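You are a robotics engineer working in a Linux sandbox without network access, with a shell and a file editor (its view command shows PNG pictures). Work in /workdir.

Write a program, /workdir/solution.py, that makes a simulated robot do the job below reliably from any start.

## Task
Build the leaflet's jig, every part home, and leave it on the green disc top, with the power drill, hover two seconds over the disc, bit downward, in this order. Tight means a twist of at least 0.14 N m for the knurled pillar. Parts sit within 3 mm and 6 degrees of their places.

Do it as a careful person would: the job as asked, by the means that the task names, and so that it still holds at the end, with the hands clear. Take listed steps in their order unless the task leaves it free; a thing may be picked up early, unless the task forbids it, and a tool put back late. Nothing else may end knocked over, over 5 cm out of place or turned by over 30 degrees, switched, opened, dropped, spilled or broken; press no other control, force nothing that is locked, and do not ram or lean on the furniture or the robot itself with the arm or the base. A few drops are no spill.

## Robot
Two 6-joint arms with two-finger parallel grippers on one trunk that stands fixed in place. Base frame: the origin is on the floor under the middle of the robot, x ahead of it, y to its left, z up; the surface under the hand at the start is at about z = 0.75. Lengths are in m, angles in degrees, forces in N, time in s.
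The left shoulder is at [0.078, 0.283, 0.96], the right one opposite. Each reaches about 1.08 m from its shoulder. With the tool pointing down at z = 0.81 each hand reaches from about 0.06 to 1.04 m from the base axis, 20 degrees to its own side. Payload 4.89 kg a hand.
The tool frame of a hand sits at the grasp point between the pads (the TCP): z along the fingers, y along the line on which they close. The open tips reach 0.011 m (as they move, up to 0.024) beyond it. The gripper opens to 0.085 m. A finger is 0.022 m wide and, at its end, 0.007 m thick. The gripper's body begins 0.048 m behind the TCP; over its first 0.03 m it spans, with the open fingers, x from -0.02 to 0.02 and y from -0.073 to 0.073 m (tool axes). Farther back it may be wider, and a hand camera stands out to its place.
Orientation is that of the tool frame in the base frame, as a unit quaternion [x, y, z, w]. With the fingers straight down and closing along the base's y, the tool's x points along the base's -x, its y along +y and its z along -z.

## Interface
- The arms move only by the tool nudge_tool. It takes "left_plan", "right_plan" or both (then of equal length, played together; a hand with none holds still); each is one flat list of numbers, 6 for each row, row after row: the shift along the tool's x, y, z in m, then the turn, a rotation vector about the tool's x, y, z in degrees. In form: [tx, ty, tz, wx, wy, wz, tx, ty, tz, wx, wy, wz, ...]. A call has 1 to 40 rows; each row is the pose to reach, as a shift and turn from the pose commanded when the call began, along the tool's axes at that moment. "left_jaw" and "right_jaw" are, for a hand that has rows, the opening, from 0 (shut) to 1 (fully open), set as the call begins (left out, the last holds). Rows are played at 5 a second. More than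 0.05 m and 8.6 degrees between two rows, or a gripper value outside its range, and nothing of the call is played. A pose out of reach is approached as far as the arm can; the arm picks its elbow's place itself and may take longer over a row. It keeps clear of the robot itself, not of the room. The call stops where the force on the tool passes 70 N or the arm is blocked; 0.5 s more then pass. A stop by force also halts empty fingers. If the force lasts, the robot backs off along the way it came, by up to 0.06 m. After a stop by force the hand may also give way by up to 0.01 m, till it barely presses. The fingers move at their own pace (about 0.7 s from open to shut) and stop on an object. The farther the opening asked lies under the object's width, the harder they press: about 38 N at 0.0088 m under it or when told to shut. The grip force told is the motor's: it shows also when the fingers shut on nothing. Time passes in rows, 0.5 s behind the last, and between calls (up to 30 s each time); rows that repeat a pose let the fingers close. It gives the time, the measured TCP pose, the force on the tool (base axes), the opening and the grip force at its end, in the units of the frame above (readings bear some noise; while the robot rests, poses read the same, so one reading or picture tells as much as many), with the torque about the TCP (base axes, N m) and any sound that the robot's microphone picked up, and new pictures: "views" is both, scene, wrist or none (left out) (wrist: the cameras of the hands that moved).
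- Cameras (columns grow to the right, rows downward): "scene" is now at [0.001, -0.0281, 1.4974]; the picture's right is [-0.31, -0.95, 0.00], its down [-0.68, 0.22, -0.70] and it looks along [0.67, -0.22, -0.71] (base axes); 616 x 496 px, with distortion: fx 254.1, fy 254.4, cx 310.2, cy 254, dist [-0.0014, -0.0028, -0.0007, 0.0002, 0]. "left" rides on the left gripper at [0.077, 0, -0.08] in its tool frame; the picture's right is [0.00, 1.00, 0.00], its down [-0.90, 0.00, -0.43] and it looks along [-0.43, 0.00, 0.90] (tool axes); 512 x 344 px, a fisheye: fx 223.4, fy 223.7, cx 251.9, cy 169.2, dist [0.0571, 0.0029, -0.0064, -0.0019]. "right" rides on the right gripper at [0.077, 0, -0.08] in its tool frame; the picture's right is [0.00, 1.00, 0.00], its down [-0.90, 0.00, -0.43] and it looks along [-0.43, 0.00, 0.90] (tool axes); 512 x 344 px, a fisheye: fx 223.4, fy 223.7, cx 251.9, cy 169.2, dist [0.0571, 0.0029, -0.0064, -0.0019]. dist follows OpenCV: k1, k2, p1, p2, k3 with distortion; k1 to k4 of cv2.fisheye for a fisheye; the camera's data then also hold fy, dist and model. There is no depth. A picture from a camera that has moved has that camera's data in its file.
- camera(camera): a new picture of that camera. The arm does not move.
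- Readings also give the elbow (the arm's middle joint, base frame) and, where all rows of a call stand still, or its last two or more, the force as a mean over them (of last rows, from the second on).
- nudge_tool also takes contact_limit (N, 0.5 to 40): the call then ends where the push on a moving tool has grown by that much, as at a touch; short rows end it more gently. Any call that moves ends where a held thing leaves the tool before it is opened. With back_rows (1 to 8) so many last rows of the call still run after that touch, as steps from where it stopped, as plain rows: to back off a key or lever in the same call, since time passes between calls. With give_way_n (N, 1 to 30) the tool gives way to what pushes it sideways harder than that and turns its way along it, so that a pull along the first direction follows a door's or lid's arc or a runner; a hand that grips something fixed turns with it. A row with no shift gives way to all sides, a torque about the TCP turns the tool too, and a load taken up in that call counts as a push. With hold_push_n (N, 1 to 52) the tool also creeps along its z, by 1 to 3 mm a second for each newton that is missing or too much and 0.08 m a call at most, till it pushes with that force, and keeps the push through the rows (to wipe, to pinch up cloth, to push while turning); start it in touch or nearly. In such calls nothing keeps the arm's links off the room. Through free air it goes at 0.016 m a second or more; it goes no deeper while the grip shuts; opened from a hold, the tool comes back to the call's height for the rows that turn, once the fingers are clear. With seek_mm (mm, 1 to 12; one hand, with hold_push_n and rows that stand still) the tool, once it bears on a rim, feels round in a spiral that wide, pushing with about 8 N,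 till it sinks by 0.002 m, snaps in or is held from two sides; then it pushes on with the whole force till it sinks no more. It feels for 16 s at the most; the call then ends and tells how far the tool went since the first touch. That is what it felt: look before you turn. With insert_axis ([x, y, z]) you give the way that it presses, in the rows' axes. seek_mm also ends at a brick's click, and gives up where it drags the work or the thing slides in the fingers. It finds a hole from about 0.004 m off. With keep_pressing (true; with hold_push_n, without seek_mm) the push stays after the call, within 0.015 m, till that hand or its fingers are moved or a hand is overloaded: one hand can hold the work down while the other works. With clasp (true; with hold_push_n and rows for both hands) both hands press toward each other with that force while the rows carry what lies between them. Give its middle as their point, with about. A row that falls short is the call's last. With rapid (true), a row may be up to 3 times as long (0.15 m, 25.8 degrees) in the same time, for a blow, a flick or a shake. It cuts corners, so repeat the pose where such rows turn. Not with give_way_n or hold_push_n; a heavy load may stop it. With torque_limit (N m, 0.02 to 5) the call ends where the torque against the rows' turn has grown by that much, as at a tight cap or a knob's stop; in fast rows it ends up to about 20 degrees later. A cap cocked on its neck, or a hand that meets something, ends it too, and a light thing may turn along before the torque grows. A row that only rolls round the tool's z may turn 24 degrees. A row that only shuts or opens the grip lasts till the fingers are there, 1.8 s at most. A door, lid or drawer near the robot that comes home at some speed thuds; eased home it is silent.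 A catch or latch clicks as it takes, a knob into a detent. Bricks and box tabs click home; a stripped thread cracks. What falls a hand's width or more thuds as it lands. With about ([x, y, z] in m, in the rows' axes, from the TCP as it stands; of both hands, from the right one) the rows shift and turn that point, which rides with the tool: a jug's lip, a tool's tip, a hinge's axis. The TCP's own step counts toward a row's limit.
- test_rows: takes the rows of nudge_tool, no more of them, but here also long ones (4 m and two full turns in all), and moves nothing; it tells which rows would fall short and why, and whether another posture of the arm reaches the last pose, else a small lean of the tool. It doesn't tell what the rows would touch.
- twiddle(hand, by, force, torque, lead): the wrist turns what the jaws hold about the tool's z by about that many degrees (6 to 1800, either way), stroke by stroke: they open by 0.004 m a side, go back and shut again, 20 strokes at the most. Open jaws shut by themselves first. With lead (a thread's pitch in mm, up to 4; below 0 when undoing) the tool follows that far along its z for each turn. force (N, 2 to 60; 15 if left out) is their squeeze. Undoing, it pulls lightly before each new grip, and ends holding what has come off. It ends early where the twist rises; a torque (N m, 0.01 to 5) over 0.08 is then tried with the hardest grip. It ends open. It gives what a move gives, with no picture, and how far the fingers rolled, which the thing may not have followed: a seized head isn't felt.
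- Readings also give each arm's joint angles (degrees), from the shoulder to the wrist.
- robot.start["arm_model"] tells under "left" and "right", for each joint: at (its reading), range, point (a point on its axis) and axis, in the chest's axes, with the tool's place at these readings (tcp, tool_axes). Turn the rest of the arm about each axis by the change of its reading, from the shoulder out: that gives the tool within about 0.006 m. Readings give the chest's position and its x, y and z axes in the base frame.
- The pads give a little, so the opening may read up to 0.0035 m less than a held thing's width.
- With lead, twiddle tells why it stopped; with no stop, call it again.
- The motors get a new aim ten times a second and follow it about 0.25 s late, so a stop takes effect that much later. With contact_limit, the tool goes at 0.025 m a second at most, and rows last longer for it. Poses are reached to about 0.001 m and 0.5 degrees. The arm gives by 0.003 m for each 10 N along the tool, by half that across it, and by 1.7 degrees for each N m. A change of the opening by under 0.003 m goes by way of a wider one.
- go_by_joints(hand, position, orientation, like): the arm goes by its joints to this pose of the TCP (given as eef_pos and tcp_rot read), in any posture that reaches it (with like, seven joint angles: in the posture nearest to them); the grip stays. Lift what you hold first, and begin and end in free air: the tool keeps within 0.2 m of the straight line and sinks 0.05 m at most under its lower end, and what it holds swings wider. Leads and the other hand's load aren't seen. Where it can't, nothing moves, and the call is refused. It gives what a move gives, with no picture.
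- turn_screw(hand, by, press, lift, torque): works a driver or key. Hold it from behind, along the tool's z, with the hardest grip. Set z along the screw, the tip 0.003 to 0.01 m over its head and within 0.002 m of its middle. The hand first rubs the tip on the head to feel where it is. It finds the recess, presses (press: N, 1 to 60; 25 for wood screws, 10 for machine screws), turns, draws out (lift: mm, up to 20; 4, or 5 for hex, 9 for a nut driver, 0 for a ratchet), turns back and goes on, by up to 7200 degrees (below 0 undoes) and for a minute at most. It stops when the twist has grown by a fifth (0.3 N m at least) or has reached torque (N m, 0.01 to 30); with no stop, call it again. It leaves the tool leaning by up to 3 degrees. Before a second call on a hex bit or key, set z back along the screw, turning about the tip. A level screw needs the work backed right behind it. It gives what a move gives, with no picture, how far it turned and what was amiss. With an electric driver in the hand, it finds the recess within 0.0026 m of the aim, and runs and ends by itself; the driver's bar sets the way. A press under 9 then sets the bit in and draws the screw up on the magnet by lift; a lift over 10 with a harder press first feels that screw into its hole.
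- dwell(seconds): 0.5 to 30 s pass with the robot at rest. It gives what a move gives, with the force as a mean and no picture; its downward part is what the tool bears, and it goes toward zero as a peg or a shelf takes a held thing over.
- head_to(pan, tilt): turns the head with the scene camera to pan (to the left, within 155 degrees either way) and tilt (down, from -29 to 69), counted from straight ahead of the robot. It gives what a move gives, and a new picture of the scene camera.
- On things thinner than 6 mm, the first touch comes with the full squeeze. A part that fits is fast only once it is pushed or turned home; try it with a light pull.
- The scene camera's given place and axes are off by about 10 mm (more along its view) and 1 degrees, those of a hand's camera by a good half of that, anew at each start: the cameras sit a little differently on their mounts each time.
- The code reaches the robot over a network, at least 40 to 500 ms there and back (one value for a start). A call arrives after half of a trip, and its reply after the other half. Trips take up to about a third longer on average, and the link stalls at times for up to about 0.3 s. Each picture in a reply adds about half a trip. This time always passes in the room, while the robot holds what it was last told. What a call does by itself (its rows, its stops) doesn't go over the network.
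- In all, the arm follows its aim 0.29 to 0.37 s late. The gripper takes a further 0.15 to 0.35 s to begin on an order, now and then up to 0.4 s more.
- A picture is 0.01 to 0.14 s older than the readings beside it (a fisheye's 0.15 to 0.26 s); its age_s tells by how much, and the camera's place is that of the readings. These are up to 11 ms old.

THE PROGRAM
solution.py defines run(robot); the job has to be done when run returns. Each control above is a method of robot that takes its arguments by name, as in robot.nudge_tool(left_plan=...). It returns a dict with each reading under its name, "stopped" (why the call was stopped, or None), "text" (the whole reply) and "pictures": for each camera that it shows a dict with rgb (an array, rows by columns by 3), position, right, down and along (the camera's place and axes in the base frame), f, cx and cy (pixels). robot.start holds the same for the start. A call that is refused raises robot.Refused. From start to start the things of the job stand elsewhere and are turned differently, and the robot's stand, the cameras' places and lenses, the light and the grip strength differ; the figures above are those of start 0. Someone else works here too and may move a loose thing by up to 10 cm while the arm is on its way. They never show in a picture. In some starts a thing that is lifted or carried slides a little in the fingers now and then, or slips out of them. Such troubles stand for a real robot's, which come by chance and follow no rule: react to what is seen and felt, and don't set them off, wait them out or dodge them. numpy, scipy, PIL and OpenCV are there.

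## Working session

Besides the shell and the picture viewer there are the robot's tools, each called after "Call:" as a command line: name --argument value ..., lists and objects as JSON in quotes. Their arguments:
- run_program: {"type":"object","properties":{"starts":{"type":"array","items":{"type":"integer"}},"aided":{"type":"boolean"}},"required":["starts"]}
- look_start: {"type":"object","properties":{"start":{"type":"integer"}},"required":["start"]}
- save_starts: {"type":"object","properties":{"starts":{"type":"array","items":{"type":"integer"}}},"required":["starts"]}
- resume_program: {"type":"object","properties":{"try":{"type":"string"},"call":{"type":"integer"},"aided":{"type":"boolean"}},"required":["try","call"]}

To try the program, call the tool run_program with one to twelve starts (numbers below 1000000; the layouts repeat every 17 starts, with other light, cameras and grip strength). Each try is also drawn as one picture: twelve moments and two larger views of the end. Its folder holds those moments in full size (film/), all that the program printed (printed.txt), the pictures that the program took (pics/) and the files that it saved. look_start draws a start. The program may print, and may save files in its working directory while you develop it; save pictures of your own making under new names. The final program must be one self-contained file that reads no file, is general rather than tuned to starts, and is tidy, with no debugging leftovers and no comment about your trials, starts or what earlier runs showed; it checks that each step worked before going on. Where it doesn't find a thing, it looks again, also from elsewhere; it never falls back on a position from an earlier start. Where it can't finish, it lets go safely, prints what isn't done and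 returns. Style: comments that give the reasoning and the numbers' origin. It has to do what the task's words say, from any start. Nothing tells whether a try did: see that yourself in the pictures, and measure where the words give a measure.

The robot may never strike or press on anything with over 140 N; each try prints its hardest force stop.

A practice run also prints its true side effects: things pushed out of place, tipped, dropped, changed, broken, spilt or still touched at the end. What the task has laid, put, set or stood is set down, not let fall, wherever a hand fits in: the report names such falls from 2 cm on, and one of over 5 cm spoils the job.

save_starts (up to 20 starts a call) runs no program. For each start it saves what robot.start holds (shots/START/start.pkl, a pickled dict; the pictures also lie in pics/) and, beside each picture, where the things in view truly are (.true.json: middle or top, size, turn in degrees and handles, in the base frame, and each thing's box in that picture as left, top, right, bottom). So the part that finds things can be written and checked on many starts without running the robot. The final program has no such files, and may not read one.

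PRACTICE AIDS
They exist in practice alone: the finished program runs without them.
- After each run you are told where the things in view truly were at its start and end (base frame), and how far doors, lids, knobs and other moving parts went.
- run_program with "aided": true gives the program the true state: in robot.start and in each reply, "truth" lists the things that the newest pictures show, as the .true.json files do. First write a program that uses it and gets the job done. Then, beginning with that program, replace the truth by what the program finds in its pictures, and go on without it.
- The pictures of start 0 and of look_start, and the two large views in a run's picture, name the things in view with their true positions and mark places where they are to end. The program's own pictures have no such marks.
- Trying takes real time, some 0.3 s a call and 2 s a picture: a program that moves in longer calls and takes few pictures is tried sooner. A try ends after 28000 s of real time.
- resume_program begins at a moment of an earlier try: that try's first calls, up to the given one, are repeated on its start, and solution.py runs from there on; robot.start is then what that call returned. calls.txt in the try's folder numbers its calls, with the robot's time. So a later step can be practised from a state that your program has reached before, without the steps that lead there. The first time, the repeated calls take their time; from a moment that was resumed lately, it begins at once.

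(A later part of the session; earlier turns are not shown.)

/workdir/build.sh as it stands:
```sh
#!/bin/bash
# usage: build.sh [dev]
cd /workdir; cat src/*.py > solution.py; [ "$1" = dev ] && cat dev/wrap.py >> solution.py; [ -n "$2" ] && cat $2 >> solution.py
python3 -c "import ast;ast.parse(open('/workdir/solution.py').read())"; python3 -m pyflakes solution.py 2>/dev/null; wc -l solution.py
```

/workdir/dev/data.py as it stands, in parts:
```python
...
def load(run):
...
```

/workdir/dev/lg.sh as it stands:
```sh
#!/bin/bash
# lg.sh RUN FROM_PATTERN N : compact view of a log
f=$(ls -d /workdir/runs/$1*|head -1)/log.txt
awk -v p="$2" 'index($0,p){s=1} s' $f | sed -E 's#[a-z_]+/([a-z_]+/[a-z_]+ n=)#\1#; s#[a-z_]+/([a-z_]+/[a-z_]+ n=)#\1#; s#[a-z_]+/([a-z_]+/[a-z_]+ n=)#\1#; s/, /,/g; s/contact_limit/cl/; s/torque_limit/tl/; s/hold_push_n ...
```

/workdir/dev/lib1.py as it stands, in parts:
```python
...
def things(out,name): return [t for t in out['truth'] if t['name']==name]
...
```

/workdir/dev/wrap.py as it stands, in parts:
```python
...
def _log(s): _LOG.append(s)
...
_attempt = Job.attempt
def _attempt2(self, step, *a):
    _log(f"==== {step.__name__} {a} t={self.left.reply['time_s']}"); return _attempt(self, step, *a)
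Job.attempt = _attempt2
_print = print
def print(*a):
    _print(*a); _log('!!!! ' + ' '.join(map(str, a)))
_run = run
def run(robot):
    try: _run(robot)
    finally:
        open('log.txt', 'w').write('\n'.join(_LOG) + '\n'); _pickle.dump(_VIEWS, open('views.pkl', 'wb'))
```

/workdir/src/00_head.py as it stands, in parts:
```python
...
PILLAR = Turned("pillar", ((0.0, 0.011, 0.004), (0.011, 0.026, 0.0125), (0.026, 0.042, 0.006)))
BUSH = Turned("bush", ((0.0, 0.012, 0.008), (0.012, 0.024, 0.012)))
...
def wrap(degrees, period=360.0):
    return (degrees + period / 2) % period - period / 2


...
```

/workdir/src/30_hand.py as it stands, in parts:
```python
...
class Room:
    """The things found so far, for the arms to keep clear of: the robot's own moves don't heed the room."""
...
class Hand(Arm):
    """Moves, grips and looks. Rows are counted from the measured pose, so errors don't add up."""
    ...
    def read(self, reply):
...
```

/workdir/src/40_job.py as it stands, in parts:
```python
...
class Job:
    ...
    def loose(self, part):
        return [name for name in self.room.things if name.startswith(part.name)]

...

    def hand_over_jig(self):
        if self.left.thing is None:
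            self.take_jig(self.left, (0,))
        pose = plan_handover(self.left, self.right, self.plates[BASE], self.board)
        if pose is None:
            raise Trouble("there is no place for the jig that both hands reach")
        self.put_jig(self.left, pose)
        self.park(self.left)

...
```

View /workdir/pics/m.png

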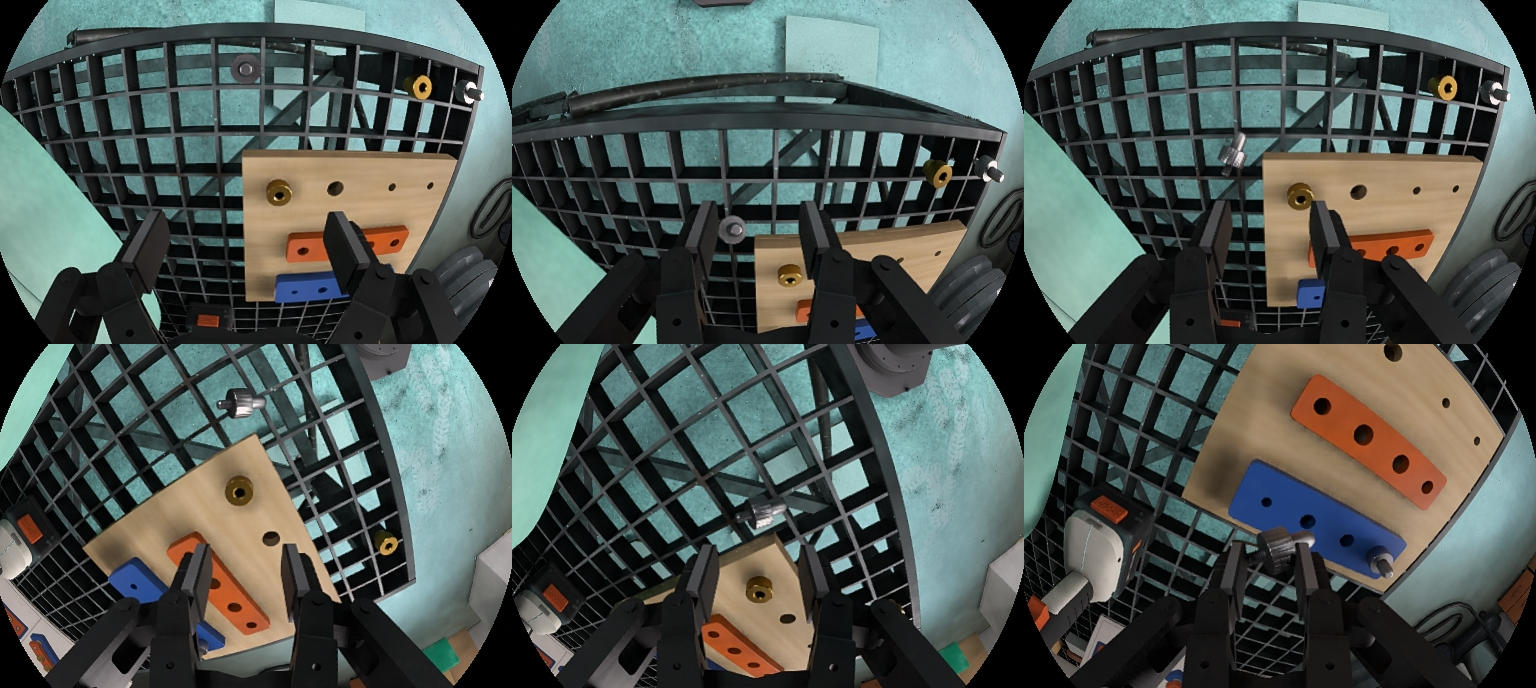

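```bash
cd /workdir; head -5 runs/012_start6/calls.txt | cut -c1-150; grep -n "====\|!!!!" runs/012_start6/log.txt; grep "spot_" runs/012_start6/log.txt | cut -c1-200; dev/lg.sh 012_start6 "==== fit_bridge" 200 170 | grep -v "travel/go\|fit_plates" | head -70
```

```text
1 5.2 s nudge_tool
2 5.2 s camera
3 7.2 s nudge_tool
4 7.2 s camera
5 11.4 s nudge_tool
1:==== survey () t=0.0
44:==== make_room () t=41.2
45:==== fit_pillar (0,) t=41.2
92:==== fit_pillar (3,) t=135.4
142:==== fit_bridge () t=236.2
173:==== fit_bush (1,) t=262.2
202:==== fit_bush (2,) t=293.1
230:==== hand_over_jig () t=326.9
255:==== jig_to_disc () t=353.6
295:==== fetch_drill () t=353.6
296:!!!! fetch drill: there is no place for the drill that the right hand reaches
297:!!!! fetch drill: there is no place for the drill that the right hand reaches
298:!!!! fetch drill: there is no place for the drill that the right hand reaches
299:!!!! fetch drill: there is no place for the drill that the right hand reaches
300:!!!! Not done: fetch drill, hover, return drill
      spot_disc [0.716, -0.402, 0.997] 0.43
      spot_disc [0.72, -0.394, 0.997] 0.40
      spot_board [0.6407, 0.2587, 0.77] 0.0
      spot_drill [0.8076, 0.0412, 0.75] 161.7
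      spot_parts [([0.468, 0.287], 0.66), ([0.551, 0.037], 0.45), ([0.74, 0.098], 0.25), ([0.81, -0.07], 0.25), ([0.401, -0.007], 0.22)]
      spot_parts [([0.555, 0.163], 0.82), ([0.477, 0.118], 0.42)]
==== fit_bridge () t=236.2
        TRUE jig base [0.717,0.26,0.777] yaw -90.0 tilt 0
        TRUE knurled pillar [0.716,0.198,0.794] yaw -169.0 tilt 0
        TRUE knurled pillar [0.717,0.322,0.794] yaw -121.0 tilt 0
242.6 l take_plate/go n=2  p=[0.6318,0.2575,0.8236] yaw=-90.2 lean=0.1 F=[0.2,-0.3,0.3] T=[0.04,0.02,-0.04] w=0.063 g=0.0 
245.5 l feel/go n=11 {'cl': 6} p=[0.6328,0.2573,0.7946] yaw=-90.2 lean=0.1 F=[0.3,-0.7,-0.3] T=[0.0,0.01,0.01] w=0.063 g=0.1 
247.4 l grasp/rest n=3 0.0 p=[0.6329,0.2578,0.7946] yaw=-90.2 lean=0.1 F=[-0.4,0.1,0.2] T=[0.16,-0.03,0.04] w=0.0402 g=37.5 
248.6 l take_plate/go n=3  p=[0.6326,0.2573,0.8189] yaw=-90.2 lean=0.3 F=[0.0,0.4,-1.2] T=[0.0,0.0,0.0] w=0.0402 g=37.2 
249.7 l fit_bridge/go n=2  p=[0.6322,0.2571,0.8596] yaw=-90.2 lean=0.3 F=[0.7,-0.9,-2.3] T=[0.03,0.02,-0.04] w=0.0402 g=37.1 
        TRUE jig bridge [0.786,0.213,0.852] yaw -90.0 tilt 0
        TRUE leaflet [1.18,0.234,0.883] yaw -85.0 tilt 0
        TRUE jig bridge [0.717,0.26,0.875] yaw -90.0 tilt 0
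255.2 l enter/go n=5  p=[0.716,0.2586,0.846] yaw=-90.8 lean=0.0 F=[-0.5,0.5,-1.3] T=[-0.01,0.04,0.0] w=0.0402 g=38.2 
256.9 l feel/go n=11 {'cl': 4} p=[0.7165,0.258,0.8356] yaw=-90.8 lean=0.0 F=[0.6,1.1,-2.5] T=[-0.02,0.02,-0.03] w=0.0402 g=37.9 ["stopped in row 6 (left hand): the force 
258.6 l fit_bridge/rest n=5 {'push': 10} p=[0.7167,0.2582,0.8225] yaw=-90.8 lean=0.2 F=[-1.3,0.1,3.6] T=[0.0,0.13,0.17] w=0.0402 g=37.1 
260.7 l let_go/rest n=3 0.056 p=[0.7167,0.2581,0.8225] yaw=-90.6 lean=0.0 F=[0.2,0.1,0.2] T=[0.0,-0.02,0.0] w=0.0562 g=0.2 
262.2 l fit_bridge/go n=4  p=[0.7165,0.2593,0.8603] yaw=-90.6 lean=0.0 F=[0.3,0.2,-0.3] T=[0.0,-0.04,0.0] w=0.0562 g=0.1 
==== fit_bush (1,) t=262.2
        TRUE jig bridge [0.717,0.261,0.804] yaw -91.0 tilt 0
      fit_part [0.5564,0.1627,0.75] 0.69
      fit_part [0.5564,0.1623,0.758] 0.70
269.9 l approach_part/go n=2  p=[0.5568,0.1621,0.8265] yaw=0.1 lean=0.0 F=[-0.5,0.3,0.1] T=[0.0,0.05,-0.02] w=0.0466 g=0.1 
273.0 l feel/go n=12 {'cl': 6} p=[0.556,0.1631,0.7974] yaw=0.1 lean=0.0 F=[1.0,0.1,-0.9] T=[0.0,-0.03,-0.01] w=0.0466 g=0.1 
274.9 l grasp/rest n=3 0.0 p=[0.5561,0.1635,0.7975] yaw=0.1 lean=0.2 F=[0.4,1.5,0.1] T=[0.08,-0.04,-0.01] w=0.024 g=37.9 
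276.4 l take_part/go n=4  p=[0.5564,0.162,0.8451] yaw=0.1 lean=0.0 F=[0.4,0.2,-0.8] T=[-0.02,-0.01,0.02] w=0.024 g=38.0 
        TRUE jig bridge [0.717,0.26,0.804] yaw -91.0 tilt 0
        TRUE drill bush [0.716,0.211,0.87] yaw -91.0 tilt 0
        TRUE jig board [0.64,0.259,0.76] yaw -90.0 tilt 0
        TRUE drill bush [0.717,0.281,0.876] yaw -91.0 tilt 0
284.1 l enter/go n=5  p=[0.7175,0.2797,0.8565] yaw=-90.8 lean=0.2 F=[0.4,-0.3,-0.6] T=[0.02,0.02,0.01] w=0.024 g=37.7 
285.7 l feel/go n=11 {'cl': 4} p=[0.7175,0.2807,0.8485] yaw=-90.8 lean=0.2 F=[0.3,0.5,-0.6] T=[0.01,0.02,0.0] w=0.024 g=38.2 ["stopped in row 6 (left hand): the force on 
287.9 l enter/rest n=4 {'push': 8,'seek_mm': 4} p=[0.7174,0.2807,0.8377] yaw=-90.8 lean=0.3 F=[-0.9,0.2,4.1] T=[-0.01,-0.03,0.06] w=0.024 g=37.9 ['the left tool went sinc
289.6 l fit_bush/rest n=5 {'push': 14} p=[0.7173,0.2807,0.8377] yaw=-90.8 lean=0.2 F=[-3.4,0.7,11.7] T=[0.0,0.06,0.0] w=0.024 g=38.0 
291.7 l let_go/rest n=3 0.036 p=[0.7173,0.2807,0.8377] yaw=-90.8 lean=0.3 F=[-0.1,0.0,0.4] T=[0.01,-0.03,-0.02] w=0.036 g=0.1 
293.1 l fit_bush/go n=4  p=[0.7174,0.2815,0.8766] yaw=-90.8 lean=0.2 F=[0.1,-0.8,-0.8] T=[0.02,0.01,0.02] w=0.036 g=0.0 
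==== fit_bush (2,) t=293.1
        TRUE drill bush [0.477,0.119,0.762] yaw 41.0 tilt 0
        TRUE drill bush [0.717,0.282,0.81] yaw -91.0 tilt 0
      fit_part [0.4776,0.1161,0.75] 0.75
      fit_part [0.478,0.1161,0.75] 0.70
301.2 l approach_part/go n=3  p=[0.4771,0.1157,0.8181] yaw=0.3 lean=0.4 F=[0.3,0.5,-0.8] T=[-0.01,0.02,0.02] w=0.046 g=0.0 
304.2 l feel/go n=12 {'cl': 6} p=[0.4781,0.1164,0.7877] yaw=0.3 lean=0.4 F=[0.2,0.3,0.4] T=[0.01,0.0,0.0] w=0.046 g=0.1 
306.1 l grasp/rest n=3 0.0 p=[0.478,0.1165,0.7876] yaw=0.3 lean=0.4 F=[-0.1,0.2,0.0] T=[0.05,0.02,0.02] w=0.024 g=37.8 
307.6 l take_part/go n=4  p=[0.4782,0.1164,0.8375] yaw=-0.2 lean=0.3 F=[0.6,0.7,-1.5] T=[0.02,0.02,-0.02] w=0.024 g=38.1 
        TRUE drill bush [0.718,0.212,0.873] yaw -51.0 tilt 2
        TRUE drill bush [0.717,0.236,0.879] yaw -51.0 tilt 2
315.2 l enter/go n=5  p=[0.7176,0.2354,0.8548] yaw=-90.4 lean=0.2 F=[0.4,0.7,-0.9] T=[0.0,-0.03,-0.02] w=0.024 g=38.0 
316.8 l feel/go n=11 {'cl': 4} p=[0.7178,0.2355,0.8473] yaw=-90.4 lean=0.2 F=[-0.6,-0.9,0.2] T=[-0.02,-0.01,0.0] w=0.024 g=37.5 ["stopped in row 5 (left hand): the force 
321.7 l enter/rest n=4 {'push': 8,'seek_mm': 4} p=[0.7164,0.2356,0.8352] yaw=-90.3 lean=0.8 F=[-0.6,1.3,5.6] T=[-0.04,-0.03,0.04] w=0.024 g=37.3 ['the left tool went sinc
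323.4 l fit_bush/rest n=5 {'push': 14} p=[0.7164,0.2355,0.8352] yaw=-90.2 lean=0.8 F=[-3.3,0.8,11.5] T=[-0.02,0.01,0.02] w=0.024 g=38.3 
325.4 l let_go/rest n=3 0.036 p=[0.7164,0.2356,0.8352] yaw=-90.2 lean=0.8 F=[-0.1,0.0,0.3] T=[0.02,-0.02,0.04] w=0.0357 g=0.1 
326.9 l fit_bush/go n=4  p=[0.7162,0.2355,0.875] yaw=-90.2 lean=0.8 F=[0.1,-0.3,-0.3] T=[-0.02,0.03,0.0] w=0.0357 g=0.1 
==== hand_over_jig () t=326.9
        TRUE jig bridge [0.716,0.259,0.804] yaw -90.0 tilt 0
        TRUE drill bush [0.716,0.237,0.81] yaw -51.0 tilt 0
        TRUE drill bush [0.717,0.281,0.81] yaw -91.0 tilt 0
333.9 l take_plate/go n=2  p=[0.7196,0.2556,0.8211] yaw=-90.2 lean=0.3 F=[-0.5,-0.3,0.0] T=[-0.01,-0.03,0.0] w=0.0755 g=0.0 
336.8 l feel/go n=11 {'cl': 6} p=[0.719,0.2569,0.7913] yaw=-90.2 lean=0.1 F=[1.3,0.6,-0.1] T=[-0.05,-0.01,0.02] w=0.0755 g=0.1 
338.7 l grasp/rest n=3 0.0 p=[0.7182,0.2569,0.7913] yaw=-90.2 lean=0.3 F=[-2.5,0.8,0.8] T=[-0.03,-0.15,0.03] w=0.0539 g=37.7 
339.9 l take_plate/go n=3  p=[0.7194,0.2555,0.816] yaw=-90.6 lean=0.3 F=[-0.5,-1.0,-7.9] T=[-0.05,0.0,0.01] w=0.0539 g=37.0 
343.9 l set_down/go n=3  p=[0.6005,0.2083,0.8006] yaw=-138.7 lean=0.3 F=[-0.6,-1.6,-7.8] T=[-0.03,0.0,-0.02] w=0.0539 g=36.8 
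345.7 l feel/go n=9 {'cl': 5} p=[0.5997,0.2092,0.7911] yaw=-138.7 lean=0.2 F=[0.3,-0.5,-6.4] T=[-0.06,0.08,0.02] w=0.0539 g=37.3 ["stopped in row 6 (left hand): the force
347.6 l let_go/rest n=3 0.07 p=[0.5997,0.2093,0.7911] yaw=-138.7 lean=0.2 F=[-0.2,-0.2,-1.0] T=[0.0,-0.02,0.03] w=0.0706 g=0.1 
349.0 l put_jig/go n=4  p=[0.6007,0.209,0.8415] yaw=-138.7 lean=0.2 F=[0.2,-0.5,0.1] T=[0.02,0.01,-0.01] w=0.0706 g=0.0 
==== jig_to_disc () t=353.6
        TRUE jig base [0.602,0.211,0.777] yaw -139.0 tilt 0
        TRUE jig bridge [0.601,0.211,0.804] yaw -139.0 tilt 0
        TRUE knurled pillar [0.555,0.17,0.794] yaw 142.0 tilt 0
        TRUE drill bush [0.585,0.196,0.81] yaw -99.0 tilt 0
        TRUE knurled pillar [0.648,0.252,0.794] yaw -169.0 tilt 0
```

```bash
cd /workdir && python3 - <<'EOF'
s=open('dev/wrap.py').read()
s=s.replace('''    _log(f"==== {step.__name__} {a} t={self.left.reply['time_s']}"); return _attempt(self, step, *a)
''','''    t = max(self.left.reply['time_s'], self.right.reply['time_s'])
    _log(f"==== {step.__name__} {a} t={t}")
    _STATES.append((step.__name__, repr(a), t, _CALLS[0], repr(_plain({k: v for k, v in vars(self).items() if k not in ('robot', 'left', 'right', 'room')})), repr(_plain(vars(self.room))),
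        [repr(_plain({k: v for k, v in vars(h).items() if k not in ('robot', 'room', 'reply')})) for h in (self.left, self.right)]))
    return _attempt(self, step, *a)
_STATES, _CALLS = [], [0]
class _Code(str):
    def __repr__(self): return str(self)
def _plain(v):
    for n in ('BASE', 'BRIDGE', 'PILLAR', 'BUSH'):
        if v is globals()[n]: return _Code(n)
    if isinstance(v, np.ndarray): return _Code(f"np.array({v.tolist()}).reshape({v.shape})")
    if isinstance(v, np.generic): return v.item()
    if hasattr(v, '_fields'): return _Code(f"{type(v).__name__}(*{[_plain(x) for x in v]!r})")
    if isinstance(v, dict): return {_plain(k): _plain(x) for k, x in v.items()}
    if isinstance(v, (list, tuple, set)): return type(v)(_plain(x) for x in v)
    return v
class _Counting:
    def __init__(self, robot): self._r = robot
    def __getattr__(self, n):
        f = getattr(self._r, n)
        if n in ('start', 'Refused'): return f
        def g(**k):
            _CALLS[0] += 1; return f(**k)
        return g
''')
s=s.replace("try: _run(robot)","try: _run(_Counting(robot))")
s=s.replace("_pickle.dump(_VIEWS, open('views.pkl', 'wb'))","_pickle.dump(_VIEWS, open('views.pkl', 'wb')); _pickle.dump(_STATES, open('states.pkl', 'wb'))")
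open('dev/wrap.py','w').write(s)
EOF
cat > dev/resume.py <<'EOF'
# resume.py RUN [INDEX]: lists the steps' states, or writes dev/extra.py that resumes at one
import sys,glob,pickle
d=glob.glob(f'/workdir/runs/{sys.argv[1]}*')[0]; S=pickle.load(open(d+'/states.pkl','rb'))
if len(sys.argv)<3:
    for i,s in enumerate(S): print(i,s[:4])
else:
    name,a,t,calls,job,room,hands=S[int(sys.argv[2])]
    open('/workdir/dev/extra.py','w').write(f'''
def _init(self, robot):
    self.robot, self.room = robot, Room()
    vars(self.room).update({room}); vars(self).update({job})
    for side, d in zip(('left','right'), ({hands[0]}, {hands[1]})):
        h = Hand.__new__(Hand); vars(h).update(d); h.robot, h.room = robot, self.room; setattr(self, side, h); h.read(robot.start) if side+'_eef_pos' in robot.start else None
        if not hasattr(h, 'reply'): h.reply = robot.start; h.read(robot.dwell(seconds=0.5))
Job.__init__ = _init
_CALLS[0] = {calls}
_steps = Job.steps
def _steps2(self):
    s = _steps(self); i = [(x[0].__name__, repr(x[1:])) for x in s].index(({name!r}, {a!r})); return s[i:]
Job.steps = _steps2
''')
    print(d.split('/')[-1],'call',calls,name,a,t)
EOF
python3 - <<'EOF'
def sub(path, a, b):
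    s=open(path).read()
    assert a in s, (path, a)
    open(path,'w').write(s.replace(a,b,1))
sub('/workdir/src/40_job.py','''    def hand_over_jig(self):
''','''    def hand_over_jig(self):
        for name in self.loose(PILLAR) + self.loose(BUSH):
            del self.room.things[name]
''')
EOF
./build.sh dev
```

```text
1393 solution.py
```

Call:
run_program --starts '[6,2,3,4,5,7]' --aided true

```text
start 6: the program ran to its end; ended at 526 s after 253 calls; force stops 0; side effects: none; picture: runs/013_start6/film.png
truly, at the start (base frame, m): green disc top top [0.712, -0.388, 0.997], turned 0.0 degrees; jig base middle [0.715, 0.26, 0.777], turned -90.0 degrees; jig bridge middle [0.632, 0.26, 0.776], turned -90.0 degrees; knurled pillar middle [0.554, 0.035, 0.771], turned 152.0 degrees; drill bush middle [0.477, 0.119, 0.762], turned 41.0 degrees; knurled pillar middle [0.469, 0.288, 0.771], turned -160.0 degrees; drill bush middle [0.555, 0.165, 0.77], turned 0.0 degrees; power drill middle [0.806, 0.046, 0.888], turned 164.0 degrees; round green disc middle [0.713, -0.388, 0.888], turned 0.0 degrees; drill chuck middle [0.686, 0.081, 0.948], turned to 0.0 degrees (shut 0.0, open 360.0)
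truly, at the end (base frame, m): green disc top top [0.712, -0.388, 0.997], turned 0.0 degrees; jig base middle [0.726, -0.479, 1.004], turned -178.0 degrees; jig bridge middle [0.726, -0.479, 1.032], turned -178.0 degrees; knurled pillar middle [0.664, -0.481, 1.022], turned 102.0 degrees; drill bush middle [0.704, -0.48, 1.038], turned -142.0 degrees; drill bush middle [0.748, -0.479, 1.038], turned -177.0 degrees; power drill middle [0.813, 0.039, 0.888], turned 162.0 degrees; round green disc middle [0.713, -0.388, 0.888], turned 0.0 degrees
truly, parts that move: drill chuck turns from 0 (shut) to 360 (open) degrees: 0 at the start, 0 to 0 on the way, -0 at the end; drill torque collar turns from 0 (shut) to 240 (open) degrees: 240 at the start, 240 to 240 on the way, 240 at the end; drill speed switch slides from 0 (shut) to 12 (open) mm: 0 at the start, 0 to 0 on the way, 0 at the end; drill trigger slides from 0 (shut) to 9 (open) mm: -0 at the start, -0 to -0 on the way, -0 at the end; battery release button turns from 0 (shut) to 12 (open) degrees: -0 at the start, -0 to -0 on the way, -0 at the end; drill direction switch slides from -5 (shut) to 5 (open) mm: 5 at the start, 5 to 5 on the way, 5 at the end

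start 2: the program crashed; ended at 325 s after 155 calls; force stops 0; side effects: jig bridge is still touched; picture: runs/013_start2/film.png
truly, at the start (base frame, m): green disc top top [0.824, -0.497, 0.997], turned 1.0 degrees; jig base middle [0.815, 0.21, 0.777], turned -90.0 degrees; jig bridge middle [0.732, 0.21, 0.776], turned -90.0 degrees; knurled pillar middle [0.655, 0.305, 0.78], turned 0.0 degrees; drill bush middle [0.558, 0.302, 0.762], turned -72.0 degrees; knurled pillar middle [0.588, 0.068, 0.771], turned -81.0 degrees; drill bush middle [0.655, 0.115, 0.77], turned 0.0 degrees; power drill middle [1.003, 0.042, 0.888], turned 157.0 degrees; round green disc middle [0.824, -0.497, 0.888], turned 1.0 degrees
truly, at the end (base frame, m): green disc top top [0.824, -0.497, 0.997], turned 1.0 degrees; jig base middle [0.805, 0.269, 0.777], turned -98.0 degrees; jig bridge middle [0.805, 0.269, 0.804], turned -99.0 degrees; knurled pillar middle [0.814, 0.331, 0.794], turned 32.0 degrees; drill bush middle [0.558, 0.302, 0.762], turned -72.0 degrees; knurled pillar middle [0.796, 0.208, 0.794], turned -42.0 degrees; drill bush middle [0.655, 0.115, 0.77], turned 0.0 degrees; power drill middle [1.003, 0.042, 0.888], turned 157.0 degrees; round green disc middle [0.824, -0.497, 0.888], turned 1.0 degrees; jig board middle [0.74, 0.21, 0.76], turned -90.0 degrees; drill chuck middle [0.887, 0.09, 0.948], turned to 0.0 degrees (shut 0.0, open 360.0); battery release button middle [0.931, 0.072, 0.787], turned to -0.0 degrees (shut 0.0, open 12.0); drill torque collar middle [0.922, 0.075, 0.948], turned to 240.0 degrees (shut 0.0, open 240.0); drill trigger middle [0.974, 0.054, 0.897], slid to -0.0 (shut 0.0, open 0.009); drill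 battery middle [0.986, 0.049, 0.776], turned 157.0 degrees; drill speed switch middle [0.988, 0.048, 0.982], slid to 0.0 (shut 0.0, open 0.012)
truly, parts that move: drill chuck turns from 0 (shut) to 360 (open) degrees: 0 at the start, 0 to 0 on the way, 0 at the end; drill torque collar turns from 0 (shut) to 240 (open) degrees: 240 at the start, 240 to 240 on the way, 240 at the end; drill speed switch slides from 0 (shut) to 12 (open) mm: 0 at the start, 0 to 0 on the way, 0 at the end; drill trigger slides from 0 (shut) to 9 (open) mm: -0 at the start, -0 to -0 on the way, -0 at the end; battery release button turns from 0 (shut) to 12 (open) degrees: -0 at the start, -0 to -0 on the way, -0 at the end; drill direction switch slides from -5 (shut) to 5 (open) mm: 5 at the start, 5 to 5 on the way, 5 at the end
fit pillar: the fingers met something on the way to the pillar 1
fit bridge: the base is no longer where it was
fit bridge: the base is no longer where it was
fit bridge: the bridge does not go down over the pins
fit bridge: the bridge does not go down over the pins
Not done: fit bridge, fit bush, fit bush, hand over jig, jig to disc, fetch drill, hover, return drill
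Traceback (most recent call last):
  File "solution.py", line 1391, in run
    try: _run(_Counting(robot))
         ~~~~^^^^^^^^^^^^^^^^^^
  File "solution.py", line 1314, in run
    job.park(job.left)
    ~~~~~~~~^^^^^^^^^^
  File "solution.py", line 879, in park
    hand.travel(goal)
    ~~~~~~~~~~~^^^^^^
  File "solution.py", line 640, in travel
    raise Trouble(f"the {self.side} hand has no clear way")
<run_path>.Trouble: the left hand has no clear way

start 3: the program ran to its end; ended at 451 s after 192 calls; force stops 0; side effects: none; picture: runs/013_start3/film.png
truly, at the start (base frame, m): green disc top top [0.754, -0.404, 0.997], turned 2.0 degrees; jig base middle [0.765, 0.26, 0.777], turned -90.0 degrees; jig bridge middle [0.682, 0.26, 0.776], turned -90.0 degrees; knurled pillar middle [0.526, 0.236, 0.771], turned -79.0 degrees; drill bush middle [0.605, 0.225, 0.77], turned 0.0 degrees; knurled pillar middle [0.505, 0.09, 0.771], turned 124.0 degrees; drill bush middle [0.516, 0.313, 0.762], turned 115.0 degrees; power drill middle [0.851, 0.038, 0.888], turned 151.0 degrees; round green disc middle [0.755, -0.404, 0.888], turned 2.0 degrees
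truly, at the end (base frame, m): green disc top top [0.754, -0.404, 0.997], turned 2.0 degrees; jig base middle [0.651, 0.208, 0.777], turned -142.0 degrees; jig bridge middle [0.652, 0.208, 0.804], turned -142.0 degrees; knurled pillar middle [0.603, 0.169, 0.794], turned -97.0 degrees; drill bush middle [0.669, 0.221, 0.81], turned -143.0 degrees; knurled pillar middle [0.7, 0.246, 0.794], turned 112.0 degrees; drill bush middle [0.634, 0.194, 0.81], turned -28.0 degrees; power drill middle [0.851, 0.038, 0.888], turned 151.0 degrees; round green disc middle [0.755, -0.404, 0.888], turned 2.0 degrees
truly, parts that move: drill chuck turns from 0 (shut) to 360 (open) degrees: 0 at the start, 0 to 0 on the way, 0 at the end; drill torque collar turns from 0 (shut) to 240 (open) degrees: 240 at the start, 240 to 240 on the way, 240 at the end; drill speed switch slides from 0 (shut) to 12 (open) mm: 0 at the start, 0 to 0 on the way, 0 at the end; drill trigger slides from 0 (shut) to 9 (open) mm: -0 at the start, -0 to -0 on the way, -0 at the end; battery release button turns from 0 (shut) to 12 (open) degrees: -0 at the start, -0 to -0 on the way, -0 at the end; drill direction switch slides from -5 (shut) to 5 (open) mm: 5 at the start, 5 to 5 on the way, 5 at the end
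jig to disc: the right hand has no clear way
jig to disc: the right hand has no clear way
jig to disc: the right hand has no clear way
jig to disc: the right hand has no clear way
Not done: jig to disc, fetch drill, hover, return drill

start 4: the program ran to its end; ended at 315 s after 142 calls; force stops 0; side effects: jig bridge is still touched; picture: runs/013_start4/film.png
truly, at the start (base frame, m): green disc top top [0.811, -0.526, 0.997], turned -2.0 degrees; jig base middle [0.815, 0.11, 0.777], turned -90.0 degrees; jig bridge middle [0.732, 0.11, 0.776], turned -90.0 degrees; knurled pillar middle [0.616, -0.095, 0.771], turned -62.0 degrees; drill bush middle [0.585, 0.076, 0.762], turned -20.0 degrees; knurled pillar middle [0.536, 0.203, 0.771], turned 114.0 degrees; drill bush middle [0.655, 0.015, 0.77], turned 0.0 degrees; power drill middle [0.968, -0.051, 0.888], turned 165.0 degrees; round green disc middle [0.812, -0.526, 0.888], turned -2.0 degrees
truly, at the end (base frame, m): green disc top top [0.811, -0.526, 0.997], turned -2.0 degrees; jig base middle [0.817, 0.156, 0.777], turned -95.0 degrees; jig bridge middle [0.42, 0.52, 1.18], turned 0.0 degrees; knurled pillar middle [0.823, 0.218, 0.794], turned -27.0 degrees; drill bush middle [0.585, 0.076, 0.762], turned -20.0 degrees; knurled pillar middle [0.812, 0.094, 0.794], turned 139.0 degrees; drill bush middle [0.655, 0.015, 0.77], turned 0.0 degrees; power drill middle [0.968, -0.051, 0.888], turned 165.0 degrees; round green disc middle [0.812, -0.526, 0.888], turned -2.0 degrees
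truly, parts that move: drill chuck turns from 0 (shut) to 360 (open) degrees: 0 at the start, 0 to 0 on the way, 0 at the end; drill torque collar turns from 0 (shut) to 240 (open) degrees: 240 at the start, 240 to 240 on the way, 240 at the end; drill trigger slides from 0 (shut) to 9 (open) mm: -0 at the start, -0 to -0 on the way, -0 at the end; battery release button turns from 0 (shut) to 12 (open) degrees: -0 at the start, -0 to -0 on the way, -0 at the end; drill speed switch slides from 0 (shut) to 12 (open) mm: 0 at the start, 0 to 0 on the way, 0 at the end; drill direction switch slides from -5 (shut) to 5 (open) mm: 5 at the start, 5 to 5 on the way, 5 at the end
fit bridge: the bridge is no longer where it was
fit bridge: the base is no longer where it was
fit bridge: the base is no longer where it was
fit bridge: the base is no longer where it was
Not done: fit bridge, fit bush, fit bush, hand over jig, jig to disc, fetch drill, hover, return drill

start 5: the program crashed; ended at 260 s after 125 calls; force stops 0; side effects: none; picture: runs/013_start5/film.png
truly, at the start (base frame, m): green disc top top [0.878, -0.462, 0.997], turned 2.0 degrees; jig base middle [0.865, 0.21, 0.777], turned -90.0 degrees; jig bridge middle [0.782, 0.21, 0.776], turned -90.0 degrees; knurled pillar middle [0.596, 0.313, 0.771], turned 152.0 degrees; drill bush middle [0.636, 0.18, 0.762], turned -162.0 degrees; knurled pillar middle [0.705, 0.245, 0.78], turned 0.0 degrees; drill bush middle [0.71, 0.033, 0.762], turned 155.0 degrees; power drill middle [1.03, -0.005, 0.888], turned 148.0 degrees; round green disc middle [0.878, -0.462, 0.888], turned 2.0 degrees
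truly, at the end (base frame, m): green disc top top [0.878, -0.462, 0.997], turned 2.0 degrees; jig base middle [0.862, 0.253, 0.777], turned -90.0 degrees; jig bridge middle [0.784, 0.212, 0.776], turned -90.0 degrees; knurled pillar middle [0.583, 0.238, 0.763], turned -175.0 degrees; drill bush middle [0.636, 0.18, 0.762], turned -162.0 degrees; knurled pillar middle [0.862, 0.315, 0.794], turned 40.0 degrees; drill bush middle [0.71, 0.033, 0.762], turned 155.0 degrees; power drill middle [1.03, -0.005, 0.888], turned 148.0 degrees; round green disc middle [0.878, -0.462, 0.888], turned 2.0 degrees; jig board middle [0.792, 0.212, 0.76], turned -90.0 degrees; drill chuck middle [0.924, 0.061, 0.948], turned to 0.0 degrees (shut 0.0, open 360.0); battery release button middle [0.964, 0.036, 0.787], turned to -0.0 degrees (shut 0.0, open 12.0); drill torque collar middle [0.956, 0.041, 0.948], turned to 240.0 degrees (shut 0.0, open 240.0)
truly, parts that move: drill chuck turns from 0 (shut) to 360 (open) degrees: 0 at the start, 0 to 0 on the way, 0 at the end; drill torque collar turns from 0 (shut) to 240 (open) degrees: 240 at the start, 240 to 240 on the way, 240 at the end; drill speed switch slides from 0 (shut) to 12 (open) mm: 0 at the start, 0 to 0 on the way, 0 at the end; drill trigger slides from 0 (shut) to 9 (open) mm: -0 at the start, -0 to -0 on the way, -0 at the end; battery release button turns from 0 (shut) to 12 (open) degrees: -0 at the start, -0 to -0 on the way, -0 at the end; drill direction switch slides from -5 (shut) to 5 (open) mm: 5 at the start, 5 to 5 on the way, 5 at the end
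make room: the base slipped out of the fingers
make room: the base slipped out of the fingers
fit pillar: the fingers missed the pillar 2
fit pillar: the fingers missed the pillar 1
fit pillar: the fingers missed the pillar 1
fit pillar: the pillar 1 slipped out of the fingers
Not done: fit pillar, fit bridge, fit bush, fit bush, hand over jig, jig to disc, fetch drill, hover, return drill
Traceback (most recent call last):
  File "solution.py", line 1391, in run
    try: _run(_Counting(robot))
         ~~~~^^^^^^^^^^^^^^^^^^
  File "solution.py", line 1314, in run
    job.park(job.left)
    ~~~~~~~~^^^^^^^^^^
  File "solution.py", line 879, in park
    hand.travel(goal)
    ~~~~~~~~~~~^^^^^^
  File "solution.py", line 641, in travel
    self.go(*way, opening=opening, **pace)
    ~~~~~~~^^^^^^^^^^^^^^^^^^^^^^^^^^^^^^^
  File "solution.py", line 624, in go
    raise Trouble(f"the {self.side} hand was stopped: {stopped}")
<run_path>.Trouble: the left hand was stopped: stopped in row 1 (left hand): the held thing left the tool; the commanded pose is now the measured one

start 7: the program ran to its end; ended at 461 s after 220 calls; force stops 0; side effects: none; picture: runs/013_start7/film.png
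truly, at the start (base frame, m): green disc top top [0.754, -0.417, 0.997], turned -2.0 degrees; jig base middle [0.765, 0.21, 0.777], turned -90.0 degrees; jig bridge middle [0.682, 0.21, 0.776], turned -90.0 degrees; knurled pillar middle [0.53, 0.329, 0.771], turned 73.0 degrees; drill bush middle [0.641, 0.039, 0.762], turned -147.0 degrees; knurled pillar middle [0.605, 0.245, 0.78], turned 0.0 degrees; drill bush middle [0.494, 0.125, 0.762], turned -157.0 degrees; power drill middle [0.988, 0.011, 0.888], turned -164.0 degrees; round green disc middle [0.754, -0.417, 0.888], turned -2.0 degrees
truly, at the end (base frame, m): green disc top top [0.754, -0.417, 0.997], turned -2.0 degrees; jig base middle [0.751, -0.523, 1.004], turned 178.0 degrees; jig bridge middle [0.75, -0.522, 1.032], turned 178.0 degrees; knurled pillar middle [0.689, -0.521, 1.022], turned 21.0 degrees; drill bush middle [0.772, -0.523, 1.038], turned 111.0 degrees; drill bush middle [0.728, -0.522, 1.038], turned 21.0 degrees; power drill middle [0.896, 0.23, 0.888], turned -70.0 degrees; round green disc middle [0.754, -0.417, 0.888], turned -2.0 degrees
truly, parts that move: drill chuck turns from 0 (shut) to 360 (open) degrees: 0 at the start, 0 to 0 on the way, -0 at the end; drill torque collar turns from 0 (shut) to 240 (open) degrees: 240 at the start, 240 to 240 on the way, 240 at the end; battery release button turns from 0 (shut) to 12 (open) degrees: -0 at the start, -0 to -0 on the way, -0 at the end; drill trigger slides from 0 (shut) to 9 (open) mm: -0 at the start, -0 to -0 on the way, -0 at the end; drill direction switch slides from -5 (shut) to 5 (open) mm: 5 at the start, 5 to 5 on the way, 5 at the end; drill speed switch slides from 0 (shut) to 12 (open) mm: 0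 at the start, 0 to 0 on the way, 0 at the end
fit bridge: the base is no longer where it was
fit bridge: the base is no longer where it was
fit bridge: the base is no longer where it was
fetch drill: the drill slipped out of the fingers
fetch drill: the drill is out of reach
fetch drill: there is no place for the drill that the right hand reaches
fetch drill: there is no place for the drill that the right hand reaches
Not done: fetch drill, hover, return drill
```

```bash
cd /workdir; cat > dev/ev.sh <<'EOF'
#!/bin/bash
# ev.sh RUN PATTERN BEFORE AFTER [nth]: log lines round a message
f=$(ls -d /workdir/runs/$1*|head -1)/log.txt
n=$(grep -n -- "$2" $f | sed -n "${5:-1}p" | cut -d: -f1)
sed -n "$((n>$3?n-$3:1)),$((n+$4))p" $f | sed -E 's#[a-z_]+/([a-z_]+/[a-z_]+ n=)#\1#; s#[a-z_]+/([a-z_]+/[a-z_]+ n=)#\1#; s#[a-z_]+/([a-z_]+/[a-z_]+ n=)#\1#; s/, /,/g; s/contact_limit/cl/; s/torque_limit/tl/; s/hold_push_n/push/; s/^ +//; s/(view [0-9]+) .*/\1/; s/stopped in row/row/; s/ \((left|right) hand\)//; s/the force on the tool changed by as much as was asked.*/touch/; s/; the commanded.*//' | cut -c1-${W:-190}
EOF
chmod +x dev/ev.sh; dev/ev.sh 013_start7 "drill slipped" 22 14; echo; dev/ev.sh 013_start5 "base slipped" 12 18
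```

```text
TRUE knurled pillar [0.813,-0.525,1.022] yaw -52.0 tilt 0
TRUE drill bush [0.728,-0.522,1.038] yaw 21.0 tilt 0
fit_plates [('bridge','[0.7501,-0.5187,1.038] -182.0')]  share 0.33
fit_plates [('bridge','[0.7503,-0.5181,1.038] 177.5')]  share 0.23
==== fetch_drill () t=392.1
396.2 r travel/go n=10  p=[0.4205,-0.5231,1.2002] yaw=0.2 lean=0.2 F=[-0.6,-0.2,0.6] T=[-0.02,0.03,-0.03] w=0.0695 g=0.1 
spot_drill None
400.6 l travel/go n=17  p=[0.8749,0.0256,1.073] yaw=-8.6 lean=19.9 F=[-0.2,-0.4,0.6] T=[-0.02,0.03,-0.02] w=0.0702 g=0.2 
view 43
spot_drill None
402.5 l travel/go n=5  p=[0.8813,0.0889,1.0931] yaw=-36.5 lean=20.0 F=[0.4,0.7,-0.4] T=[-0.03,0.01,0.0] w=0.0702 g=0.1 
view 44
spot_drill [0.9893,0.0106,0.75] -166.0
408.0 l travel/go n=21 0.085 p=[0.9438,-0.0031,1.0325] yaw=-159.9 lean=45.2 F=[0.4,0.1,-0.5] T=[0.01,0.02,-0.02] w=0.0851 g=0.0 
view 45
409.5 l take_drill/go n=3  p=[0.9553,0.0014,0.996] yaw=-160.0 lean=45.1 F=[-0.5,-0.1,0.6] T=[-0.01,0.02,-0.03] w=0.0851 g=0.0 
413.1 l feel/go n=14 {'cl': 6} p=[0.9631,0.0025,0.9628] yaw=-160.0 lean=45.1 F=[0.4,0.3,0.2] T=[0.0,0.0,-0.01] w=0.0851 g=0.2 
415.0 l grasp/rest n=3 0.0 p=[0.9628,0.0033,0.9632] yaw=-160.0 lean=45.2 F=[-1.6,1.7,0.8] T=[0.01,-0.01,0.19] w=0.0595 g=33.7 
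417.3 l lift_drill/go n=7  p=[0.9654,0.0041,0.9974] yaw=-160.0 lean=44.7 F=[0.3,0.9,-16.2] T=[-0.05,0.1,0.03] w=0.0595 g=33.6 
419.4 l lift_drill/rest n=3  p=[0.9651,0.0041,0.999] yaw=-160.0 lean=44.7 F=[-0.2,0.0,-17.1] T=[-0.03,0.04,-0.01] w=0.0595 g=33.7 
428.0 l carry_drill/go n=39  p=[0.8156,0.1271,0.9985] yaw=-53.8 lean=44.3 F=[-0.5,0.0,-16.9] T=[-0.44,0.67,0.02] w=0.0582 g=28.6 
428.9 l carry_drill/go n=39  p=[0.8159,0.1268,1.0016] yaw=-53.6 lean=44.5 F=[-0.2,-0.1,0.3] T=[0.01,0.01,-0.02] w=0.0001 g=13.6 ['row 1: the held thing left the tool
!!!! fetch drill: the drill slipped out of the fingers
spot_drill None
433.2 l travel/go n=9  p=[0.8789,0.0266,1.0727] yaw=-7.8 lean=20.1 F=[-0.8,0.0,-0.1] T=[0.02,-0.03,0.04] w=0.0001 g=27.3 
view 46
TRUE power drill [0.896,0.23,0.888] yaw -70.0 tilt 180
TRUE drill battery [0.902,0.214,0.776] yaw -70.0 tilt 180
spot_drill None
435.1 l travel/go n=5  p=[0.8796,0.0893,1.0934] yaw=-36.3 lean=20.0 F=[0.3,0.4,1.0] T=[0.02,0.01,-0.01] w=0.0001 g=27.2 
view 47
spot_drill None
spot_drill None
437.9 l travel/go n=8  p=[0.7186,-0.0576,1.1117] yaw=14.0 lean=35.3 F=[-0.1,0.5,-0.9] T=[-0.04,0.01,0.01] w=0.0001 g=27.7 
view 48
TRUE jig board [0.69,0.211,0.76] yaw -90.0 tilt 0
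spot_drill [0.895,0.2319,0.75] -68.0

48.3 l travel/go n=7  p=[0.9123,0.2104,0.8712] yaw=-0.2 lean=0.3 F=[0.1,-0.4,0.0] T=[0.03,-0.02,0.03] w=0.0852 g=0.1 
view 11
fit_plates [('base','[0.8644,0.2114,0.784] -90.1')]  share 0.89
fit_plates [('base','[0.8644,0.2114,0.784] 89.9')]  share 0.89
51.8 l travel/go n=13 0.076 p=[0.865,0.2117,0.8415] yaw=-89.7 lean=0.4 F=[-0.8,-0.3,0.5] T=[-0.02,0.0,-0.03] w=0.0766 g=0.1 
view 12
fit_plates [('base','[0.8642,0.2113,0.784] -90.1')]  share 0.79
53.3 l take_plate/go n=3  p=[0.8637,0.2112,0.8216] yaw=-90.2 lean=0.2 F=[-0.3,1.1,-0.2] T=[-0.05,0.02,-0.02] w=0.0766 g=0.2 
56.4 l feel/go n=12 {'cl': 6} p=[0.864,0.2121,0.7916] yaw=-90.2 lean=0.2 F=[0.7,0.0,0.4] T=[-0.04,0.0,-0.02] w=0.0766 g=0.1 
59.0 l grasp/rest n=3 0.0 p=[0.8646,0.2124,0.7918] yaw=-90.2 lean=0.3 F=[-0.3,0.2,1.5] T=[-0.14,-0.16,-0.06] w=0.054 g=33.8 
60.3 l take_plate/go n=3  p=[0.8645,0.2099,0.8155] yaw=-90.2 lean=0.5 F=[-0.3,-0.2,-2.3] T=[0.03,-0.05,0.01] w=0.054 g=33.4 
63.4 l set_down/go n=5  p=[0.8649,0.2582,0.8078] yaw=-90.2 lean=0.1 F=[-0.7,0.1,0.9] T=[-0.03,0.0,-0.03] w=0.0 g=27.5 ['row 5: the held thing left the tool
!!!! make room: the base slipped out of the fingers
64.9 l withdraw/go n=4  p=[0.8656,0.2585,0.8523] yaw=-90.2 lean=0.1 F=[0.4,0.7,0.0] T=[0.02,0.02,-0.02] w=0.0 g=27.3 
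77.0 l travel/go n=13  p=[0.9114,0.2108,0.8716] yaw=-0.2 lean=0.3 F=[-0.2,-0.3,0.4] T=[0.01,0.02,-0.05] w=0.0 g=27.3 
view 13
TRUE jig base [0.865,0.251,0.777] yaw -90.0 tilt 0
fit_plates [('base','[0.8648,0.2088,0.784] -90.3')]  share 0.42
fit_plates [('base','[0.865,0.2526,0.784] 89.7')]  share 0.88
79.7 l travel/go n=8  p=[0.8807,0.2328,0.9988] yaw=-49.9 lean=0.4 F=[0.1,-0.5,0.0] T=[-0.01,0.03,0.02] w=0.0 g=27.9 
view 14
fit_plates [('base','[0.8646,0.2527,0.784] -90.2')]  share 0.88
fit_plates [('base','[0.8646,0.2527,0.784] 89.8')]  share 0.88
82.1 l travel/go n=7 0.076 p=[0.8638,0.2525,0.8425] yaw=-90.2 lean=0.3 F=[0.6,0.5,-0.3] T=[0.02,-0.02,0.0] w=0.0761 g=0.0 
view 15
fit_plates [('base','[0.8647,0.2525,0.784] -90.3')]  share 0.78
83.6 l take_plate/go n=3  p=[0.864,0.2536,0.8211] yaw=-90.2 lean=0.2 F=[-0.1,-0.2,-1.4] T=[0.01,-0.01,0.0] w=0.0761 g=0.1 
86.5 l feel/go n=11 {'cl': 6} p=[0.865,0.2525,0.791] yaw=-90.2 lean=0.1 F=[-0.3,0.2,0.1] T=[-0.04,0.01,0.01] w=0.0761 g=0.0 
88.9 l grasp/rest n=3 0.0 p=[0.8651,0.2525,0.7911] yaw=-90.2 lean=0.2 F=[-0.3,0.1,0.4] T=[-0.23,-0.07,-0.01] w=0.0541 g=33.6 
91.0 l take_plate/go n=3  p=[0.8648,0.2527,0.8158] yaw=-90.2 lean=0.2 F=[-0.1,0.2,-0.7] T=[0.01,-0.04,0.01] w=0.0 g=27.3 ['row 3: the held thing left the tool
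!!!! make room: the base slipped out of the fingers
```

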